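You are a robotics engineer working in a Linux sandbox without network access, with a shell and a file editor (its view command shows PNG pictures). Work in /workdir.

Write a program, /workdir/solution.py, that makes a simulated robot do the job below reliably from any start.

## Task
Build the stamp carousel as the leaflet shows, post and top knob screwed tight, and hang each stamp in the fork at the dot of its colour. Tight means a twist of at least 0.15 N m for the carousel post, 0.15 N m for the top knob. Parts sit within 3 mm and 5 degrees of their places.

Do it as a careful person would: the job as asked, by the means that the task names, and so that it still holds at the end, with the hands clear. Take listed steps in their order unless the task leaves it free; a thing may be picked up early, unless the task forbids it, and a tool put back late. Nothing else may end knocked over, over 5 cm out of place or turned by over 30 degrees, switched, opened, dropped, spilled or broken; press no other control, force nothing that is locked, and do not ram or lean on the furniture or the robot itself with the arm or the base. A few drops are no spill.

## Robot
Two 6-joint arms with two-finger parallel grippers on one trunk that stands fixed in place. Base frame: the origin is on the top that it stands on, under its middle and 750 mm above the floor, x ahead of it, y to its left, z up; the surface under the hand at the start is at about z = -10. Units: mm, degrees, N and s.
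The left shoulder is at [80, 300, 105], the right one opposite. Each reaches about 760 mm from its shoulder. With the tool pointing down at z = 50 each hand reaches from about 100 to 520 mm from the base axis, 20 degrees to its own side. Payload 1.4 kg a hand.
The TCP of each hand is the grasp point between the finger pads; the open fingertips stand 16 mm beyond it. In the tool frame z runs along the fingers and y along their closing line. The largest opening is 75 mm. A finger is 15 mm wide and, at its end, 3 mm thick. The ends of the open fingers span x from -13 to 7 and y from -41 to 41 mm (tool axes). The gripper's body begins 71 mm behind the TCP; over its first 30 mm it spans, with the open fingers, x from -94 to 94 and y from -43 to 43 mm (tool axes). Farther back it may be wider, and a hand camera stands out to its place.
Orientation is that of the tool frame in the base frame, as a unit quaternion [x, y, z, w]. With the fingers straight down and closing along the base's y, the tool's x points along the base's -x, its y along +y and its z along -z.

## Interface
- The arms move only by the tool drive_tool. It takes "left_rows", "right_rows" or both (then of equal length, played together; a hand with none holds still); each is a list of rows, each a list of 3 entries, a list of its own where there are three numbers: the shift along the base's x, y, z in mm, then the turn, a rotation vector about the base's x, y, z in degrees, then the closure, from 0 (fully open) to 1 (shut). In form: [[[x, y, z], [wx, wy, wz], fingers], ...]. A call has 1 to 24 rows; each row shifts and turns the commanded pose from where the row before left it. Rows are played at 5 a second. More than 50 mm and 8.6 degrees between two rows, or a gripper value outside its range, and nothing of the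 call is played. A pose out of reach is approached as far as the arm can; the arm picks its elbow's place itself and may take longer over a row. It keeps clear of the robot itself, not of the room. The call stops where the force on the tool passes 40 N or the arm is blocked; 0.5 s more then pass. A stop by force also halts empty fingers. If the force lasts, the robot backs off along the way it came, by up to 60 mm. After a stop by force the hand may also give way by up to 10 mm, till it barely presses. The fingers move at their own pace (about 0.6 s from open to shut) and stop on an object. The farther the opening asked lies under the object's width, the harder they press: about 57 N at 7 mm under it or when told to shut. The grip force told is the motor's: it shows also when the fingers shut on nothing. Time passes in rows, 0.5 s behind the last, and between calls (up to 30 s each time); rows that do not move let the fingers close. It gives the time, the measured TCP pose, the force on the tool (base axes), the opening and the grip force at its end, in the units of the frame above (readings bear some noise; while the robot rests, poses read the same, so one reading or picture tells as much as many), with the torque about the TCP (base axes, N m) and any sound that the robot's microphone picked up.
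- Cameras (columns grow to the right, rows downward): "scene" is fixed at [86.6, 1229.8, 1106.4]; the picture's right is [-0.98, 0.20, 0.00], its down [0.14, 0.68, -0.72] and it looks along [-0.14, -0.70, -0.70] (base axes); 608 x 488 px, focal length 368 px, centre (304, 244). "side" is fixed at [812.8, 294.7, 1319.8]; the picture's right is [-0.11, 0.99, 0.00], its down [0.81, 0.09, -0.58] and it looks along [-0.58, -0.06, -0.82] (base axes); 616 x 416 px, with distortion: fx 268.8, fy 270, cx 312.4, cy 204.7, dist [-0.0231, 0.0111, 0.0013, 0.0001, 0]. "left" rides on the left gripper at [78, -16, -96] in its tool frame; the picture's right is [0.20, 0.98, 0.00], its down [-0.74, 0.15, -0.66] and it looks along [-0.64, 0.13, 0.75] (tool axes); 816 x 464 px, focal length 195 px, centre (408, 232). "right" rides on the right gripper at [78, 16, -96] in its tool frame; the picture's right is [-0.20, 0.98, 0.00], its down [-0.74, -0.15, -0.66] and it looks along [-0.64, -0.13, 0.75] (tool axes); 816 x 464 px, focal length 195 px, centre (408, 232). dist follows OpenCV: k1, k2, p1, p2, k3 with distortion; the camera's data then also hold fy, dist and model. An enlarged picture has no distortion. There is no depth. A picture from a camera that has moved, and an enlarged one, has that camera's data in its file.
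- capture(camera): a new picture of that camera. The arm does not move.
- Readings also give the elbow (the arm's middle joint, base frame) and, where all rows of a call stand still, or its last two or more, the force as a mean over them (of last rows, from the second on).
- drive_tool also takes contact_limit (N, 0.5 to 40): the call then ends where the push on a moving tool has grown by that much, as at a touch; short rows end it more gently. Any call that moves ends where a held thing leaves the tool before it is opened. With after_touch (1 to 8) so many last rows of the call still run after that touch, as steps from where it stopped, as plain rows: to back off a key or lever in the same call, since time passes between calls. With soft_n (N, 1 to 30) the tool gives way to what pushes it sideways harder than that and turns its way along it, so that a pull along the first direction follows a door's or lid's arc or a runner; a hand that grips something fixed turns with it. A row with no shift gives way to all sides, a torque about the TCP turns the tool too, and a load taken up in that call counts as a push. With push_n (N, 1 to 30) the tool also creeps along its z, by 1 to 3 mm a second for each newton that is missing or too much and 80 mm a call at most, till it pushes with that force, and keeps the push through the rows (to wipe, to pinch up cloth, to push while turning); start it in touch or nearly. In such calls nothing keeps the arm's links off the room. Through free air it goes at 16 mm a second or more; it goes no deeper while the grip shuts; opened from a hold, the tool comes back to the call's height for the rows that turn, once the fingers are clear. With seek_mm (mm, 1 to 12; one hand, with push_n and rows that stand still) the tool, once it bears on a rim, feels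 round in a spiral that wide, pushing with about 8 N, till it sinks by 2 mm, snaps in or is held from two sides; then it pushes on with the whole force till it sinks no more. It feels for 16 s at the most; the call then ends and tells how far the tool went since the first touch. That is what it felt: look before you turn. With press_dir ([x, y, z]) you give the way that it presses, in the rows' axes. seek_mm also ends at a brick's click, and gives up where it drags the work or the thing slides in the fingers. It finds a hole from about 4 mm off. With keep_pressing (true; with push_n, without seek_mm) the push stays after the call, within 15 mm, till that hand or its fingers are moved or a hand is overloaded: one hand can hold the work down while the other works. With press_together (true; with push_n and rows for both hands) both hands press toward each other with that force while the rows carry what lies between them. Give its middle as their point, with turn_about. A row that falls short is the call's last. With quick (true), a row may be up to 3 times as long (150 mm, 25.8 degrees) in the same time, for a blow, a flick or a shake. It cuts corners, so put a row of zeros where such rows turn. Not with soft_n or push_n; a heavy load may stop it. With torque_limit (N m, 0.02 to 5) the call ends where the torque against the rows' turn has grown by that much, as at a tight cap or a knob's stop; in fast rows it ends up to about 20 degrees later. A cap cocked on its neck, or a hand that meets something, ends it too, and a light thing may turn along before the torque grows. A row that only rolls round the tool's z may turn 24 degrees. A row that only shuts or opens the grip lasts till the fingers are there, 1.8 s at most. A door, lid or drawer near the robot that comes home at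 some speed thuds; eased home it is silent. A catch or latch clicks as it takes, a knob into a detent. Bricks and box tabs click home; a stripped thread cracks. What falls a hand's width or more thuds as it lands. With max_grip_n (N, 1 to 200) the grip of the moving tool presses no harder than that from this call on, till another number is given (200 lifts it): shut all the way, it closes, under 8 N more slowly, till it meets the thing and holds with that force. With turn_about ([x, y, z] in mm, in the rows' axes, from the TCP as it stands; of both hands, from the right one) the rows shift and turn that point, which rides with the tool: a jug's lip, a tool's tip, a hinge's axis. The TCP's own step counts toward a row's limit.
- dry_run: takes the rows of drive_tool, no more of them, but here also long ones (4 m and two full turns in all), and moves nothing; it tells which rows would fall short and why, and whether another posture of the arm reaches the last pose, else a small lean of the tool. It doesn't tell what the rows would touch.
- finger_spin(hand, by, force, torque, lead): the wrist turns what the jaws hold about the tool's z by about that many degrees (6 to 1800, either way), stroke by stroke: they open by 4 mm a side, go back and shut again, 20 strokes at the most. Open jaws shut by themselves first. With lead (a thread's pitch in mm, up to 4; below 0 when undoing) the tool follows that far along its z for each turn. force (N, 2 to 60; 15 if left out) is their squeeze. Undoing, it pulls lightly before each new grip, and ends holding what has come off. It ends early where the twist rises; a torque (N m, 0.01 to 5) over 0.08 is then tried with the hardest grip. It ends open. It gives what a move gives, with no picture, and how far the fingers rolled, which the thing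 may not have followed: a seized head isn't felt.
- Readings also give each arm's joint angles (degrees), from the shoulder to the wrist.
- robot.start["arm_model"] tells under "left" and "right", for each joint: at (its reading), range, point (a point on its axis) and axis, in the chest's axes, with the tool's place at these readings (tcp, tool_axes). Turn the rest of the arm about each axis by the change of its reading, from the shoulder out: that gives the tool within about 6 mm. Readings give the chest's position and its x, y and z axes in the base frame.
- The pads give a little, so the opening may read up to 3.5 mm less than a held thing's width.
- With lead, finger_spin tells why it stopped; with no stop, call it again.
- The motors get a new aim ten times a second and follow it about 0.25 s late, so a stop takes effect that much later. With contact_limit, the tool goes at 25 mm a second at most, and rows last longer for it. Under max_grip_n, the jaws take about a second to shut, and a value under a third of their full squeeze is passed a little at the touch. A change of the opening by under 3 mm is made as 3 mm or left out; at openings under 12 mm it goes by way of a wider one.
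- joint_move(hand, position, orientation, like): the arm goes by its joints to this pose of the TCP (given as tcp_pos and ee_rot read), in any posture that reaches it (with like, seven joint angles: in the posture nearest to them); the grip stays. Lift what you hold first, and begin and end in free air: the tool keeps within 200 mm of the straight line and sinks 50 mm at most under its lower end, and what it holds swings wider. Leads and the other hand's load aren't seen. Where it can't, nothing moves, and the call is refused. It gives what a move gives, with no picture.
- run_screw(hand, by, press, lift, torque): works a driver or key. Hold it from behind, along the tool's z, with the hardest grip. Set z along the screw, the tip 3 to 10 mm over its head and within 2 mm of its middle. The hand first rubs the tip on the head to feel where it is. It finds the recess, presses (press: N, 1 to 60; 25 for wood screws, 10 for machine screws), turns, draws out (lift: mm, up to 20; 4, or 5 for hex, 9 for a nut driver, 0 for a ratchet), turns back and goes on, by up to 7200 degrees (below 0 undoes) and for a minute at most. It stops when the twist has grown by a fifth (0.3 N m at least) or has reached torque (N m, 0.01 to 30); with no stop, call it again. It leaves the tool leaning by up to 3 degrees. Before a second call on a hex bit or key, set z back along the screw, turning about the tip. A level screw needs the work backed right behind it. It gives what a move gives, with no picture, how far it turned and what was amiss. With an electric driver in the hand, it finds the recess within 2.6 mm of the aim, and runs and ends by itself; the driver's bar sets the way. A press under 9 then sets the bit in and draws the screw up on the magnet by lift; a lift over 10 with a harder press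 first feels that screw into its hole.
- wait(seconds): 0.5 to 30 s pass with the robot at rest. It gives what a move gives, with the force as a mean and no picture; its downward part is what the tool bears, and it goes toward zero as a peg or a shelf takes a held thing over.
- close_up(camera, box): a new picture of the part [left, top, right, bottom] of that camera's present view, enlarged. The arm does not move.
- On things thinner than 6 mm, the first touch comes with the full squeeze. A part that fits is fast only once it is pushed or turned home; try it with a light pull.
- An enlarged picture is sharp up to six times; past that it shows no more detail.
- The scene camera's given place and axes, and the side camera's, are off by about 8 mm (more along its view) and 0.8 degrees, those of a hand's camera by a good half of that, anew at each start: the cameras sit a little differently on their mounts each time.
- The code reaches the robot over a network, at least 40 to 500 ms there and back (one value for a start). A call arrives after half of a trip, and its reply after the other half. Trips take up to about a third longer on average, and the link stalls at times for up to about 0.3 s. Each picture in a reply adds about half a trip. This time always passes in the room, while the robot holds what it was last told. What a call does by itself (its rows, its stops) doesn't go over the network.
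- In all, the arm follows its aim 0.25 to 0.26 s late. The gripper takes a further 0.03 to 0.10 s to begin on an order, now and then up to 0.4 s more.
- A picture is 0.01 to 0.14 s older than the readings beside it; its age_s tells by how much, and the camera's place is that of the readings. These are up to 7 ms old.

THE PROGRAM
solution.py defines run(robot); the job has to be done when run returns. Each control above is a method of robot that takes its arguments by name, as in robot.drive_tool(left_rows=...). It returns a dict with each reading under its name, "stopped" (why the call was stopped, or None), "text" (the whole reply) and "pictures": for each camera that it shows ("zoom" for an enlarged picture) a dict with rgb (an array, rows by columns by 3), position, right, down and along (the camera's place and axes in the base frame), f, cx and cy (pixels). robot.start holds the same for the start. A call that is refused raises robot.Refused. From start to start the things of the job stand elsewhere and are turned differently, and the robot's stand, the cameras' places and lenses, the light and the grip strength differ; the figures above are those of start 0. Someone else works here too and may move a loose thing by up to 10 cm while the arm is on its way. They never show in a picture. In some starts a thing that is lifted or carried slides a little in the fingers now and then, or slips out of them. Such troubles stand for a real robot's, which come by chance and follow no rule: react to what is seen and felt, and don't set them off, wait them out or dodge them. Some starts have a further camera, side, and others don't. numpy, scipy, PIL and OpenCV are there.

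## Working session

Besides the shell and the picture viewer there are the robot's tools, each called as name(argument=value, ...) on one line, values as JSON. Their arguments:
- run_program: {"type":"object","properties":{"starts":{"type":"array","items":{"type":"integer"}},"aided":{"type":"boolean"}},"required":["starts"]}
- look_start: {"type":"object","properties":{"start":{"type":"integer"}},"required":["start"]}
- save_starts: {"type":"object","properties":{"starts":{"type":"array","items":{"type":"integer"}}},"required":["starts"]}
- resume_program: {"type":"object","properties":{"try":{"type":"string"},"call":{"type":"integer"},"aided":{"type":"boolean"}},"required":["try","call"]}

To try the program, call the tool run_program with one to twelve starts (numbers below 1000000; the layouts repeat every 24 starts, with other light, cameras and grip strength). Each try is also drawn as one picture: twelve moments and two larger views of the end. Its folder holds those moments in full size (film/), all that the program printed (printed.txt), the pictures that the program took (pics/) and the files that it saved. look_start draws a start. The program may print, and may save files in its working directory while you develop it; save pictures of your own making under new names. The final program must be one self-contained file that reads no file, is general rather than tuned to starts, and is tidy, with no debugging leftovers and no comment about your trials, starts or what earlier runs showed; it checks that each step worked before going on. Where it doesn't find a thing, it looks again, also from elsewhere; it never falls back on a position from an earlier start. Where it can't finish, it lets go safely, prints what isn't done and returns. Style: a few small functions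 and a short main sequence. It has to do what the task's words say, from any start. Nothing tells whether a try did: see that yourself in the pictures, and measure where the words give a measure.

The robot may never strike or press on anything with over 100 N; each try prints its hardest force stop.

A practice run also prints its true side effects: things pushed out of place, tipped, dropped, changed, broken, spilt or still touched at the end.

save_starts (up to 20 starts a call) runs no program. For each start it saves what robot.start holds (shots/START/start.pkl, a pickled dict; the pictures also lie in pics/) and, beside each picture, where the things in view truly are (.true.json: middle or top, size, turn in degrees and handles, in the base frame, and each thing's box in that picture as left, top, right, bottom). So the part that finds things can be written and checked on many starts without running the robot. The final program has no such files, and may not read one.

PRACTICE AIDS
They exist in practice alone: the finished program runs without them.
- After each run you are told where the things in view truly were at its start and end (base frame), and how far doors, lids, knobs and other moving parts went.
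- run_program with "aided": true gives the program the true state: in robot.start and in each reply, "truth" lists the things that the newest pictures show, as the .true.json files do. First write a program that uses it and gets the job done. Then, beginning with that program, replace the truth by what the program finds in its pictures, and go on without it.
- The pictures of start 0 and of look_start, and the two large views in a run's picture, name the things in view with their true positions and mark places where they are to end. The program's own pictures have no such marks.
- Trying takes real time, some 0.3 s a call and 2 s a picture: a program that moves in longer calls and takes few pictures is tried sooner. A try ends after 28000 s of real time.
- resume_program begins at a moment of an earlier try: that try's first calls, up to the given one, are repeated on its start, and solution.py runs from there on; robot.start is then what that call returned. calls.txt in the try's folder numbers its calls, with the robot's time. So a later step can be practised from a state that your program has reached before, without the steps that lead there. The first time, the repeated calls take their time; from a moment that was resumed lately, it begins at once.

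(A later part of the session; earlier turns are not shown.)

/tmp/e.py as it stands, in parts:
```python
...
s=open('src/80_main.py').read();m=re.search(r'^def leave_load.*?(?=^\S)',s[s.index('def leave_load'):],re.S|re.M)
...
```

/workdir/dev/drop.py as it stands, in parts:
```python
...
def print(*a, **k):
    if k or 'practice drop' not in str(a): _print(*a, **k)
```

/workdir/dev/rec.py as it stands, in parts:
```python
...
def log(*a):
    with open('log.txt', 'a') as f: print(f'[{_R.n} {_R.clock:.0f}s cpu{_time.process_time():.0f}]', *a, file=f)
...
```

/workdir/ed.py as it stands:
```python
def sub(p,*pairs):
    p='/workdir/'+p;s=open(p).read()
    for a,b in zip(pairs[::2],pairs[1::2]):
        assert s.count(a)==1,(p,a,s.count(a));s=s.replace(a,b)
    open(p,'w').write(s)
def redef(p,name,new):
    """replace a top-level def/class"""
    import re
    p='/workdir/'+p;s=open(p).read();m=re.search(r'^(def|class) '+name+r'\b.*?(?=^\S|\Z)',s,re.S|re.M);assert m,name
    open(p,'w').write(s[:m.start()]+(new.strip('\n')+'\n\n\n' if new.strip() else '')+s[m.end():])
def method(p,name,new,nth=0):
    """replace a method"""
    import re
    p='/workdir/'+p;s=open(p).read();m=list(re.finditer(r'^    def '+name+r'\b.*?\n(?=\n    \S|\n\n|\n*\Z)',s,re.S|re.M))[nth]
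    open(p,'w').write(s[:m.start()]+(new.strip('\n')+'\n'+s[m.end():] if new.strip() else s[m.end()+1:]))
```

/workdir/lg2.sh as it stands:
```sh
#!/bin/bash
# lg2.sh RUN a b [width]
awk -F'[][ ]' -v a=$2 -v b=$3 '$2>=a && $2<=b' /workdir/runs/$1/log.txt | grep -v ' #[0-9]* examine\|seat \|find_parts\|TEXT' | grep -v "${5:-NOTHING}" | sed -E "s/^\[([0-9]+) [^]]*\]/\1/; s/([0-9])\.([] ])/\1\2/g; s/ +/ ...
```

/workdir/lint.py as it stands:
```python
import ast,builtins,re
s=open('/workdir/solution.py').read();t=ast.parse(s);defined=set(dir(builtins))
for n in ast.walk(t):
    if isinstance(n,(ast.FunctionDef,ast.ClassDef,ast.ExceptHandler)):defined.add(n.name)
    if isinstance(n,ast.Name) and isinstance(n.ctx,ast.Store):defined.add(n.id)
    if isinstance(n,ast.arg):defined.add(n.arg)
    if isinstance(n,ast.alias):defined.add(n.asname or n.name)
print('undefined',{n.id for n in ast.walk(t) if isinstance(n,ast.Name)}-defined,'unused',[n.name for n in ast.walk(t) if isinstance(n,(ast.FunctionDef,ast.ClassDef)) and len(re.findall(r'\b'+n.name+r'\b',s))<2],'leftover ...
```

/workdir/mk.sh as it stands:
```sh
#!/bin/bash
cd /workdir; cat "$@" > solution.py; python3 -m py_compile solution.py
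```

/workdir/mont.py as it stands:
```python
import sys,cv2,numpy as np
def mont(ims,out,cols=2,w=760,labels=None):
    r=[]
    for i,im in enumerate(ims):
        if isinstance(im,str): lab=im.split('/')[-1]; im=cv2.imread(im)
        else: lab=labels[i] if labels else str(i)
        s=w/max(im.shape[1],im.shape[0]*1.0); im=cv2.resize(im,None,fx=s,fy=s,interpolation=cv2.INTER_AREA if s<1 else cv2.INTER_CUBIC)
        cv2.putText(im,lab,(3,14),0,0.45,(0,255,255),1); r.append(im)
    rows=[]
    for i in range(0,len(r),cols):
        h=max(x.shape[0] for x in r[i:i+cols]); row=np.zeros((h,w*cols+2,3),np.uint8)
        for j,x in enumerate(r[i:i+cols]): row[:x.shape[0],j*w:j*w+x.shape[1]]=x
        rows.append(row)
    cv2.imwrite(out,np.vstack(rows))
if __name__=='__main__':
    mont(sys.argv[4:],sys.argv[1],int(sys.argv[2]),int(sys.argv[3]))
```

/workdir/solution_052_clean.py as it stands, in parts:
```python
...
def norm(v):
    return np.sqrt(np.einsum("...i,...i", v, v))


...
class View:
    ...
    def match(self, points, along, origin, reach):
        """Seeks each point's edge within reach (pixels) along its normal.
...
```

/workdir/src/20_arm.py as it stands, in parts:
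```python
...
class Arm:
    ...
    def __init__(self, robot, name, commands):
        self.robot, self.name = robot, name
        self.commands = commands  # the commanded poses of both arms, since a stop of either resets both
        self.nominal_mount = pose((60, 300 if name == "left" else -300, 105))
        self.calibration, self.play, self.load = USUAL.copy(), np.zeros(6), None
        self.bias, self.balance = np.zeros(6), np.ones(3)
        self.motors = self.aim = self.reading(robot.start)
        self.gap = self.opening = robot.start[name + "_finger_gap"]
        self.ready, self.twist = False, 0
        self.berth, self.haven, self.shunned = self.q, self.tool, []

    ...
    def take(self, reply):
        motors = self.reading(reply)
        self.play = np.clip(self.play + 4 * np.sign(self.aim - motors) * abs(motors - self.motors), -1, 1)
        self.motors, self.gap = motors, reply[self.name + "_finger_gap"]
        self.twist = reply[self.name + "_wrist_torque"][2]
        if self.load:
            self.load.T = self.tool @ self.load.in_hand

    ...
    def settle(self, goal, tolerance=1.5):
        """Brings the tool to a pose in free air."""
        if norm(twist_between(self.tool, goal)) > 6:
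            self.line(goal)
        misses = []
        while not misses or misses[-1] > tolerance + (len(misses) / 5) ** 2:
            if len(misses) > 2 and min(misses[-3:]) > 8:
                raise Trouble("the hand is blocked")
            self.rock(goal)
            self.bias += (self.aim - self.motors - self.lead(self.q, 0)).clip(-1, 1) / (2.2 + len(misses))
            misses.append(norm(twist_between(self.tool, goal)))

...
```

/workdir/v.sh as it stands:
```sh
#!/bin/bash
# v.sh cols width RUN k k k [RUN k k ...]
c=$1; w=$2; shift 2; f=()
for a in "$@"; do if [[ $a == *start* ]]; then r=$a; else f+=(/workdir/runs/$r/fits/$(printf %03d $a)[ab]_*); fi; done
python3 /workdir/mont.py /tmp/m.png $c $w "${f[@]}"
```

```bash
cd /workdir; ./lg2.sh 054_start3 905 1135 210 "tried"
```

```text
907 #214 refit_stack wheel 0.58 at [417.8 149.4 82.1] lean 3.8 moved [-1.3 -0.5 0.5 -0.1 0.2 0.3] err [-1 0 3] y0 t3
908 SQUARE black stamp True turn -0.5 true 0.0 [(-0.5, 0.92)] [1.36] calls 4 7s ['install']
908 DONE install black stamp:[436.0, 208.0, 66.0] y144.0 t3
908 BEGIN install orange stamp
908 grasp fetch left 24 285 cost 13
910 #215 refit orange stamp 0.63 at [156.1 40.9 6.9] lean 22.0 moved [-3.9 -1.3 1.9 -1.2 -0.4 0.3] err [-6 -1 -1] y0 t21
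911 rock settle [134.3 78.7 89] [-0 -1.6 0.2 -0.3 0 0] [-1 -1 -1] 39.4
914 rock settle [139 63.1 66.9] [-0.2 0.3 -1.1 0.2 0.1 -0.1] [-1 -2 -1] 39.4
917 #216 measure_load orange stamp 0.65 at [158 42.7 33.4] lean 22.5 moved [2.6 -0 0.2 2.2 -3.3 -0.1] err [-3 -1 -1] y-0 t22
918 TROUBLE stopped in row 6 (left hand): the held thing left the tool; the commanded pose is now the measured one ['attempt,install,hang,fetch,travel,follow,drive']
918 BEGIN recover orange stamp
930 #217 refit_stack wheel 0.67 at [417.3 149.9 80.5] lean 3.4 moved [-1.8 3.9 1.5 -2.2 -2.6 -0.1] err [-2 1 1] y-0 t3
932 #218 refit_stack wheel 0.69 at [418.2 149.5 82] lean 3.6 moved [0.9 -0.4 1.5 -0.1 -0.1 0.4] err [-1 0 2] y0 t3
940 #225 refit_stack wheel 0.71 at [416 150.3 80.2] lean 3.4 moved [-2.3 0.8 -1.8 -0 0.2 -0.6] err [-3 1 1] y-0 t3
943 #227 refit_stack wheel 0.69 at [419.7 151.2 83.1] lean 3.7 moved [3.8 1 2.9 0.1 -0.4 0.6] err [1 2 3] y0 t3
946 #229 refit_stack wheel 0.57 at [416.3 150.7 82.1] lean 3.0 moved [-3.4 -0.5 -0.9 0.2 0.7 -0.5] err [-3 1 3] y-0 t3
947 SQUARE blue stamp True turn 0.5 true 0.0 [(0.5, 0.95)] [1.38] calls 3 5s ['inspect']
949 #230 refit_stack wheel 0.58 at [418.2 149 82.8] lean 3.7 moved [-1.6 -2.2 -0.3 -0.2 0.2 -0.4] err [-1 -0 3] y0 t3
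950 SQUARE black stamp True turn -0.5 true 0.0 [(-0.5, 0.93)] [1.37] calls 3 7s ['inspect']
952 #231 refit_stack wheel 0.56 at [417.7 149.5 80.4] lean 3.5 moved [-2.1 -1.7 -2.7 0.1 0.1 -0.7] err [-1 0 1] y-0 t3
953 SQUARE yellow stamp True turn -0.0 true 0.0 [(0.0, 1.05)] [1.44] calls 3 7s ['inspect']
955 #232 refit_stack wheel 0.58 at [418 151.4 80.2] lean 3.4 moved [-1.7 0.2 -2.8 0.3 0.2 -0] err [-1 2 1] y0 t3
956 SQUARE green stamp True turn 0.5 true 1.0 [(0.5, 0.8)] [1.34] calls 3 5s ['inspect']
958 #233 refit_stack wheel 0.50 at [417.6 149.1 82.3] lean 3.8 moved [-2.1 -2.1 -0.8 -0.5 0.4 0.2] err [-1 -0 3] y1 t3
959 SQUARE red stamp True turn 0.5 true 1.0 [(0.5, 0.97)] [1.41] calls 3 6s ['inspect']
993 #234 fit_furnishing box 0.69 at [616.1 290.3 8.6] lean 0.2 moved [-0.8 -1.4 0.6 -0.2 0.1 0.1] 
993 #235 fit_furnishing box 0.63 at [270.9 -21.3 8.6] lean 0.3 moved [-1.1 0.9 0.6 -0.2 0.2 0.1] 
999 examine orange stamp [196 103 20] off 17.0 FOUND err [-2 -2 -4] y-1 t100 lean 97 votes [-1.58, -1.54, -1.54, -1.59]
999 DONE recover orange stamp:[174.0, 91.0, 10.0] y-3.0 t100
999 BEGIN install orange stamp
999 grasp set_aside left -55 255 cost 38
1001 #240 refit orange stamp 0.42 at [190.8 53.3 16.9] lean 94.1 moved [-2.4 -1.5 1.5 2.4 -1.3 0.1] err [-5 -3 -1] y-1 t100
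1001 TROUBLE the orange stamp faces the other way ['hang,fetch,set_aside,pick,clasp,reach_for,refit']
1001 BEGIN recover orange stamp
1007 #241 refit_stack wheel 0.69 at [416.3 149.2 80.7] lean 3.4 moved [0.6 2 1.7 -2.1 -2.6 -0.1] err [-3 -0 1] y0 t3
1009 #242 refit_stack wheel 0.70 at [417.6 150 80.9] lean 3.5 moved [1.3 0.8 0.2 0.2 -0.2 -0.1] err [-2 1 1] y-0 t3
1017 #249 refit_stack wheel 0.71 at [417 150.4 80.4] lean 3.5 moved [-0.5 0.4 -0.4 -0.3 0.2 -0.2] err [-2 1 1] y-0 t3
1021 #251 refit_stack wheel 0.71 at [416.2 150.1 80.1] lean 3.1 moved [-0.9 -0.3 -0.3 0.3 0.3 0.4] err [-3 1 1] y0 t3
1024 #253 refit_stack wheel 0.49 at [415.2 146.5 82.8] lean 3.7 moved [-0.9 -3.7 2.7 -0.3 -0.6 -0.7] err [-4 -3 3] y-1 t3
1025 SQUARE blue stamp True turn -0.0 true 0.0 [(0.0, 0.92)] [1.42] calls 3 3s ['inspect']
1027 #254 refit_stack wheel 0.56 at [419 148.9 82.5] lean 3.8 moved [2.8 -1.2 2.4 -0.6 -0.5 0.1] err [-0 -0 3] y0 t3
1028 SQUARE black stamp True turn -0.5 true 0.0 [(-0.5, 0.93)] [1.38] calls 3 6s ['inspect']
1030 #255 refit_stack wheel 0.55 at [417.7 149.7 80.2] lean 3.5 moved [1.5 -0.4 0.1 -0.2 -0.4 -0.3] err [-1 0 1] y-0 t3
1031 SQUARE yellow stamp True turn -0.0 true 0.0 [(0.0, 1.05)] [1.46] calls 3 7s ['inspect']
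1033 #256 refit_stack wheel 0.58 at [418.9 151.4 80.2] lean 3.4 moved [2.7 1.3 0.1 -0.1 -0.3 0.1] err [-0 2 1] y0 t3
1034 SQUARE green stamp True turn 0.5 true 1.0 [(0.5, 0.8)] [1.35] calls 3 5s ['inspect']
1036 #257 refit_stack wheel 0.52 at [417.5 149 82] lean 3.7 moved [1.3 -1.2 1.9 -0.7 -0.2 0.4] err [-2 -0 2] y1 t3
1037 SQUARE red stamp True turn 0.5 true 1.0 [(0.5, 0.95)] [1.42] calls 3 5s ['inspect']
1071 #258 fit_furnishing box 0.59 at [613.1 288.4 10.5] lean 0.7 moved [-3 -1.9 2.5 -0.4 0.5 -0.2] 
1071 #259 fit_furnishing box 0.81 at [269.9 -21.5 8.3] lean 0.3 moved [-1 -0.1 0.3 -0.2 0.3 -0.3] 
1079 examine orange stamp [196 103 20] off 17.0 FOUND err [-2 -4 -4] y-1 t100 lean 96 votes [-1.57, -1.5, -1.5, -1.58, -1.58, -1.58]
1079 DONE recover orange stamp:[174.0, 91.0, 10.0] y-3.0 t100
1079 BEGIN install orange stamp
1079 grasp set_aside left 55 90 cost 40
1081 #266 refit orange stamp 0.53 at [195.7 56 18.5] lean 97.3 moved [2.7 3.6 3.4 -0.9 -0.5 0.6] err [0 -1 -1] y-0 t100
1082 rock settle [200.8 142 43.1] [-0.3 -0.4 -0.8 0.2 0.2 0.1] [-2 -1 1] 38.9
1085 rock settle [198.2 121.4 28] [-1.3 1 8.3 -0.4 2.2 0.9] [-5 4 17] 38.1
1086 rock settle [197.7 121.5 26.9] [-1.8 1 7.2 0.2 1.7 0.6] [-14 3 28] 37.6
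1087 rock settle [197.4 121.2 26.1] [-2.1 0.7 6.4 0.3 1.6 0.5] [-5 6 23] 38.1
1088 rock settle [197.5 121.7 26.9] [-2 1.3 7.2 -0.2 1.8 0.4] [-7 8 27] 37.6
1089 rock settle [197.3 121.8 26.8] [-2.2 1.3 7.1 -0.1 1.5 0.5] [-5 11 27] 37.6
1090 rock settle [197.1 121.7 26] [-2.4 1.2 6.3 0.1 1.2 0.3] [-8 10 27] 37.6
1091 TROUBLE stopped in row 5 (left hand): the force on the tool passed its limit at 49 N (the readings are from after the stop); the commanded pose is now the measured one ['set_aside,pick,clasp,reach_for,sett
1091 BEGIN recover orange stamp
1101 #267 refit_stack wheel 0.64 at [419.3 151 83] lean 3.6 moved [-4.9 0.9 4 -2.2 -2.8 -0.1] err [0 2 3] y0 t3
1103 #268 refit_stack wheel 0.70 at [419.5 151.9 82.8] lean 3.5 moved [0.2 0.9 -0.2 0 0 0.3] err [0 3 3] y0 t3
1111 #275 refit_stack wheel 0.70 at [415.7 149.2 80.8] lean 3.4 moved [-3.7 -2.7 -2 -0.2 0.4 -0.4] err [-3 -0 1] y-0 t3
1114 #277 refit_stack wheel 0.67 at [419.7 151.1 82.9] lean 3.6 moved [4 1.9 2.1 0.1 -0.4 0.3] err [1 2 3] y0 t3
1117 #279 refit_stack wheel 0.55 at [416.6 150.4 82.2] lean 3.2 moved [-3.1 -0.7 -0.7 0.1 0.4 -0.5] err [-2 1 3] y-0 t3
1118 SQUARE blue stamp True turn -0.0 true 0.0 [(0.0, 0.95)] [1.38] calls 3 4s ['inspect']
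1120 #280 refit_stack wheel 0.58 at [418.1 148.9 82.5] lean 3.7 moved [-1.7 -2.2 -0.4 -0.2 -0 -0.2] err [-1 -0 3] y0 t3
1121 SQUARE black stamp True turn -0.5 true 0.0 [(-0.5, 0.93)] [1.36] calls 3 7s ['inspect']
1123 #281 refit_stack wheel 0.58 at [417.5 149.5 79.9] lean 3.4 moved [-2.2 -1.5 -3 0.1 0 -0.5] err [-2 0 0] y-0 t3
1124 SQUARE yellow stamp True turn -0.0 true 0.0 [(0.0, 1.06)] [1.44] calls 3 7s ['inspect']
1126 #282 refit_stack wheel 0.58 at [419 151.1 80.8] lean 3.6 moved [-0.8 0 -2.1 0.2 -0.1 0.1] err [-0 2 1] y0 t3
1127 SQUARE green stamp True turn 0.5 true 1.0 [(0.5, 0.79)] [1.35] calls 3 5s ['inspect']
1129 #283 refit_stack wheel 0.50 at [417.5 149.3 82.3] lean 3.7 moved [-2.2 -1.7 -0.6 -0.3 0.2 0.4] err [-1 0 3] y1 t3
1130 SQUARE red stamp True turn -0.0 true 1.0 [(0.0, 0.97)] [1.43] calls 3 6s ['inspect']
```

```bash
cd /workdir; cat > dev/s9.py <<'EOF'
import glob,re,numpy as np
N=0
for f in sorted(glob.glob('/workdir/runs/04[1-8]*/log.txt')+glob.glob('/workdir/runs/05*/log.txt')):
    seq=[];last=-9
    def flush():
        global N
        N+=bool(seq)
        if len(seq)>2:
            m=[s[1] for s in seq];w=max(min(m[i:i+3]) for i in range(len(m)-2))
            if w>4:print(f.split('/')[-2],seq[0][0],np.round(m,1),[s[2] for s in seq])
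    for l in open(f):
        m=re.match(r'\[(\d+) .*rock settle \[.*?\] \[(.*?)\] \[(.*?)\]',l)
        if not m:continue
        n=int(m[1])
        if n!=last+1:flush();seq=[]
        last=n;seq.append((n,np.linalg.norm(np.array(m[2].split(),float)),int(np.linalg.norm(np.array(m[3].split(),float)))))
    flush()
print(N)
EOF
python3 dev/s9.py; ./v.sh 2 700 054_start3 240 266
```

```text
043_start325 112 [6.3 5.2 5.4 5.1 4.8 6.2 5.6 6.3 7.3 7.8 7.8 7.3] [9, 11, 12, 10, 15, 15, 15, 15, 15, 15, 15, 15]
043_start326 98 [5.4 5.4 5.4 5.6 5.4 5.4 5.4 5.3 5.3] [2, 1, 3, 2, 4, 9, 10, 3, 5]
043_start326 125 [6.2 5.7 5.4 5.1 5.6 5.6 5.2 5.5 5. ] [4, 6, 7, 8, 8, 10, 8, 10, 10]
048_start347 113 [5.8 4.4 4.2 4.3 4.2 4.3 4.2 4.6] [4, 2, 1, 4, 10, 2, 7, 10]
048_start347 283 [6.  5.5 5.  5.7 4.7 5.2 5.  5.1 4.8] [5, 5, 7, 10, 10, 9, 10, 10, 11]
048_start349 110 [5.7 5.5 5.7 5.6 6.1 6.5 6.5 5.9 5.7 6.2] [8, 9, 10, 11, 12, 12, 14, 15, 15, 14]
048_start350 113 [4.4 4.9 4.5 4.5 4.5 4.6 4.2] [7, 6, 6, 7, 10, 6, 2]
048_start350 138 [5.3 5.5 5.5 5.3 5.5 5.2 5.1 5.6 5.6 5.6] [2, 7, 8, 8, 8, 8, 9, 8, 10, 11]
048_start350 220 [6.1 5.5 5.9 5.3 5.2 5.9 5.5 5.6 5.8 5.7] [6, 7, 8, 8, 8, 8, 10, 9, 11, 12]
048_start351 94 [12.9 12.5 12.4] [5, 7, 7]
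048_start351 161 [5.9 4.8 4.7 4.8 4.5 4.6 4.6 4.7] [1, 2, 3, 2, 3, 3, 2, 4]
050_start353 382 [3.  8.2 7.  5.7 1.9] [4, 4, 4, 6, 4]
050_start354 875 [5.6 5.6 5.1 5.2 5.1 5.1 5.1 5.1 5. ] [2, 2, 4, 9, 5, 4, 9, 6, 5]
050_start354 965 [6.  5.2 5.1 4.9 4.7 4.7 4.6 4.5] [5, 6, 3, 1, 5, 6, 10, 12]
050_start354 1765 [13.9 13.6 12.9] [6, 8, 8]
050_start354 1838 [10.2 10.4  9.4] [3, 2, 5]
050_start354 1975 [11.  10.7 10.3] [3, 3, 2]
050_start355 2167 [5.9 5.8 5.7 5.7 5.6 5.7 5.5 5.5 5.5] [2, 4, 5, 5, 5, 8, 6, 8, 8]
050_start355 2382 [6.6 6.7 6.5 6.4 6.4 6.3 6.4 6.4 6.2 6.2] [4, 6, 8, 9, 8, 10, 10, 10, 11, 12]
050_start356 879 [22.  22.2 22.1] [3, 2, 3]
050_start356 1142 [12.3 12.2 12.3] [7, 9, 11]
050_start357 1094 [22.7 22.3 22.1] [2, 2, 3]
050_start357 1160 [4.7 4.3 4.3 4.  3.9 3.8] [1, 1, 3, 2, 2, 2]
050_start357 1233 [8.  8.5 9.3] [3, 3, 4]
050_start357 1303 [9.7 9.5 9.5] [4, 5, 5]
050_start357 1647 [10.   9.8  9.2] [13, 19, 21]
050_start358 109 [3.5 2.5 4.8 8.  4.2 1.1] [2, 2, 10, 6, 5, 5]
050_start358 281 [5.6 5.3 5.3 5.2 5.1 4.9 4.9 4.9 5. ] [3, 9, 3, 4, 9, 4, 11, 12, 8]
050_start360 182 [7.9 7.4 7.2 7.1 7.  7.  6.7 6.7 6.3 6.4 6.3] [4, 3, 9, 8, 7, 4, 5, 8, 7, 7, 7]
050_start360 286 [17.9 16.6 16.2] [9, 13, 15]
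050_start360 353 [4.5 4.5 4.5 4.4 4.3 4.4 4.5 4.6] [2, 5, 4, 4, 5, 6, 5, 7]
050_start361 254 [5.7 5.7 5.4 5.3 5.4 5.3 5.3 5.2 5.2] [6, 6, 7, 8, 10, 12, 12, 12, 12]
050_start361 1056 [10.7 10.4 10. ] [11, 14, 15]
050_start361 1140 [10.3 10.2 10.1] [11, 13, 15]
050_start361 1225 [12.2 12.  11.4] [12, 15, 17]
050_start361 1393 [10.5 10.1  9.9] [10, 13, 15]
050_start361 1479 [14.2 12.8 13. ] [15, 15, 18]
050_start361 1647 [10.1 10.3 10.2] [10, 13, 15]
050_start361 1732 [10.5 10.4 10.4] [11, 14, 15]
050_start363 1068 [9.8 9.6 9.5] [4, 6, 7]
050_start363 1133 [8.5 8.1 7.8 7.5 7.4 7.6 7.2 6.9 7.  6.9 6.6] [6, 4, 7, 6, 6, 7, 8, 7, 6, 8, 8]
050_start363 1228 [20.4 21.  19.5] [4, 5, 6]
051_start341 1652 [8.1 8.  7.7 7.6 7.8 7.7 7.7 7.5 7.6 7.3 7.3 7.3] [3, 6, 5, 6, 9, 7, 9, 9, 9, 9, 11, 10]
051_start342 673 [5.9 4.8 6.  5.8 5.8 5.7 5.2 5.  5.5 5.4] [5, 8, 8, 9, 11, 10, 13, 12, 14, 14]
051_start342 1446 [3.8 3.2 4.9 4.8 4.7 3.9 3.8] [1, 2, 4, 2, 1, 2, 1]
051_start343 1071 [7.3 6.3 6.4 6.3 6.7 6.2 6.2 6.6 6.3 5.9] [4, 7, 9, 9, 11, 12, 12, 14, 12, 14]
051_start343 1169 [7.1 6.9 6.6 6.2 6.6 6.2 6.1 6.2 6.2 6.5 6.3] [4, 6, 7, 8, 9, 9, 10, 10, 10, 13, 11]
051_start344 1049 [30.5 32.1 31.5] [7, 11, 7]
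051_start344 1385 [8.3 8.  7.8 7.9 7.8 7.8 7.5 7.4 7.3 7.4 7.5 7.5] [2, 3, 5, 6, 8, 5, 7, 6, 6, 7, 8, 8]
051_start344 1416 [7.  6.9 7.1 6.7 6.6 6.4 6.8 6.7 6.9 6.7 7. ] [4, 5, 7, 7, 8, 9, 8, 9, 11, 11, 13]
051_start345 671 [14.1  8.1  9.6] [8, 5, 3]
051_start345 1714 [4.3 4.2 4.  4.2 4.1 4.1 4. ] [2, 3, 3, 2, 3, 2, 4]
051_start345 1723 [10.   9.7  9.1] [6, 3, 6]
051_start345 1734 [9.2 7.3 7.8 5.1 2.7] [1, 2, 3, 1, 1]
051_start347 108 [6.  4.6 4.6 4.6 4.5 4.6 4.5 4.5] [4, 1, 3, 2, 2, 5, 3, 11]
051_start347 1403 [7.1 6.5 6.2 6.4 6.2 6.  5.6 5.9 6.  5.8] [5, 7, 8, 9, 9, 10, 9, 12, 11, 11]
051_start349 109 [5.2 5.7 5.5 5.1 5.5 5.7 6.2 6.2 5.7 5.8] [5, 8, 8, 10, 10, 11, 13, 13, 14, 15]
051_start350 201 [7.2 6.9 6.7 6.7 6.5 6.6 6.6 6.4 6.4 6.4 6.3] [13, 2, 9, 4, 5, 6, 4, 4, 7, 4, 5]
051_start350 277 [5.  4.6 4.6 4.5 4.5 4.5 4.5 4.5] [4, 5, 1, 2, 2, 1, 3, 2]
051_start350 302 [5.7 5.6 5.3 5.6 5.9 5.9 5.7 5.4 5.7 5.5] [2, 5, 6, 7, 7, 7, 8, 9, 9, 8]
051_start351 102 [12.6 11.2 11.2] [4, 5, 7]
051_start362 1465 [6.7 6.5 6.6 6.5 6.6 6.5 6.6 6.5 6.6 6.5 6.5] [2, 3, 6, 6, 6, 5, 5, 7, 4, 6, 7]
051_start362 1765 [5.1 4.8 4.6 4.6 4.6 4.7 4.6 4.6] [2, 3, 3, 6, 3, 3, 4, 3]
053_start13 129 [6.8 6.8 6.2 5.7 5.6 5.6 5.6 5.6 5.5 5.8] [3, 4, 4, 5, 6, 7, 7, 7, 8, 8]
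053_start15 105 [6.8 6.4 6.7 6.2 6.5 6.5 6.5 6.2 6.1 6. ] [3, 5, 4, 4, 5, 4, 3, 5, 5, 5]
053_start19 719 [4.9 5.  4.9 4.8 4.7 4.7 4.7 4.6] [1, 2, 6, 3, 5, 4, 5, 5]
053_start22 574 [5.  4.8 4.7 4.6 4.6 4.4 4.3 4.4] [1, 3, 3, 3, 3, 4, 3, 4]
053_start374 115 [7.7 7.5 7.5 7.4 7.2 7.2 7.1 7.2 7.1 7.  7.  7.2] [4, 6, 4, 3, 15, 4, 12, 13, 11, 4, 4, 8]
053_start374 192 [4.9 5.4 5.4 5.2 5.1 5.  5.  4.9 4.9] [5, 2, 6, 3, 5, 3, 2, 11, 5]
054_start14 116 [5.  5.1 4.9 5.3 5.3 5.  4.9 4.7] [8, 1, 2, 3, 5, 2, 1, 9]
054_start3 1085 [8.8 7.7 7.  7.8 7.7 7. ] [18, 31, 24, 29, 29, 29]
054_start3 1175 [3.9 4.9 4.3 4.4 4.7 5.2 4.2 4.7] [3, 3, 2, 2, 4, 3, 4, 3]
5966
```

View /tmp/m.png

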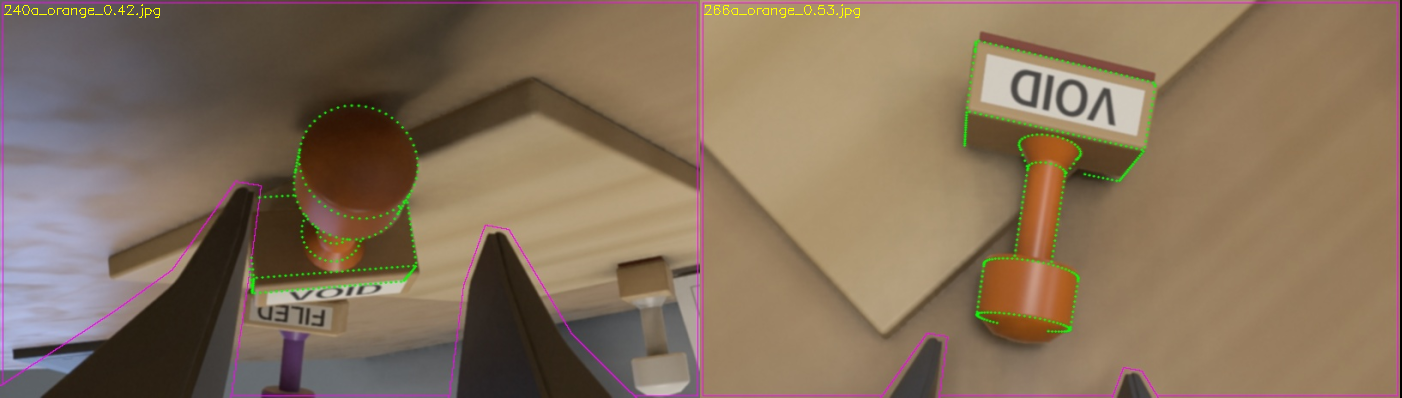

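```bash
cd /workdir; grep -h "rock settle" runs/04[1-8]*/log.txt runs/05*/log.txt | sed -E 's/.*\[([^]]*)\] [0-9.]+$/\1/' | awk '{f=sqrt($1*$1+$2*$2+$3*$3); n++; if(f>15)a++; if(f>18)b++; if(f>22)c++} END{print n,a,b,c}'
PYTHONPATH=/workdir python3 - <<'EOF'
from ed import *
sub('src/20_arm.py','self.ready, self.twist = False, 0','self.ready, self.push, self.twist = False, 0, 0',
'''        self.twist = reply[self.name + "_wrist_torque"][2]''','''        self.push, self.twist = math.hypot(*reply[self.name + "_wrist_force"]), reply[self.name + "_wrist_torque"][2]'''.replace('math.hypot(*reply[self.name + "_wrist_force"])','np.linalg.norm(reply[self.name + "_wrist_force"])'),
'if len(misses) > 2 and min(misses[-3:]) > 8:','if (misses and self.push > 22) or (len(misses) > 2 and min(misses[-3:]) > 8):')
EOF
./mk.sh src/*.py; python3 lint.py; awk 'length>120' solution.py; cp solution.py solution_055_clean.py; cp -r src src_bak55; grep -n "push" solution.py | head
```

```text
7295 24 9 5
undefined set() unused ['run'] leftovers []
208:        self.ready, self.push, self.twist = False, 0, 0
259:        self.push, self.twist = np.linalg.norm(reply[self.name + "_wrist_force"]), reply[self.name + "_wrist_torque"][2]
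332:            if (misses and self.push > 22) or (len(misses) > 2 and min(misses[-3:]) > 8):
1522:    What is pinched is raised over the boards' edges; what is pushed has to keep off them."""
1523:    ground, pushed = apply(shape.T, shape.outline)[:, 2].min(), lump.radius == SHUT
1527:        kerbs = [board.beside(places) for board in cell.boards if pushed and ground < BOARD / 2]
1535:        if pushed:
1546:    """Moves a part that cannot be grasped as it rests: drags it by any hold, or else pushes it with shut fingers."""
```

```bash
cd /workdir; awk '{if(length>118)print FILENAME": "FNR": "length}' src/20_arm.py; grep -n "^def norm" -A3 src/10_geom.py
```

```text
src/20_arm.py: 77: 120
33:def norm(v):
34-    return np.sqrt(np.einsum("...i,...i", v, v))
35-
36-
```

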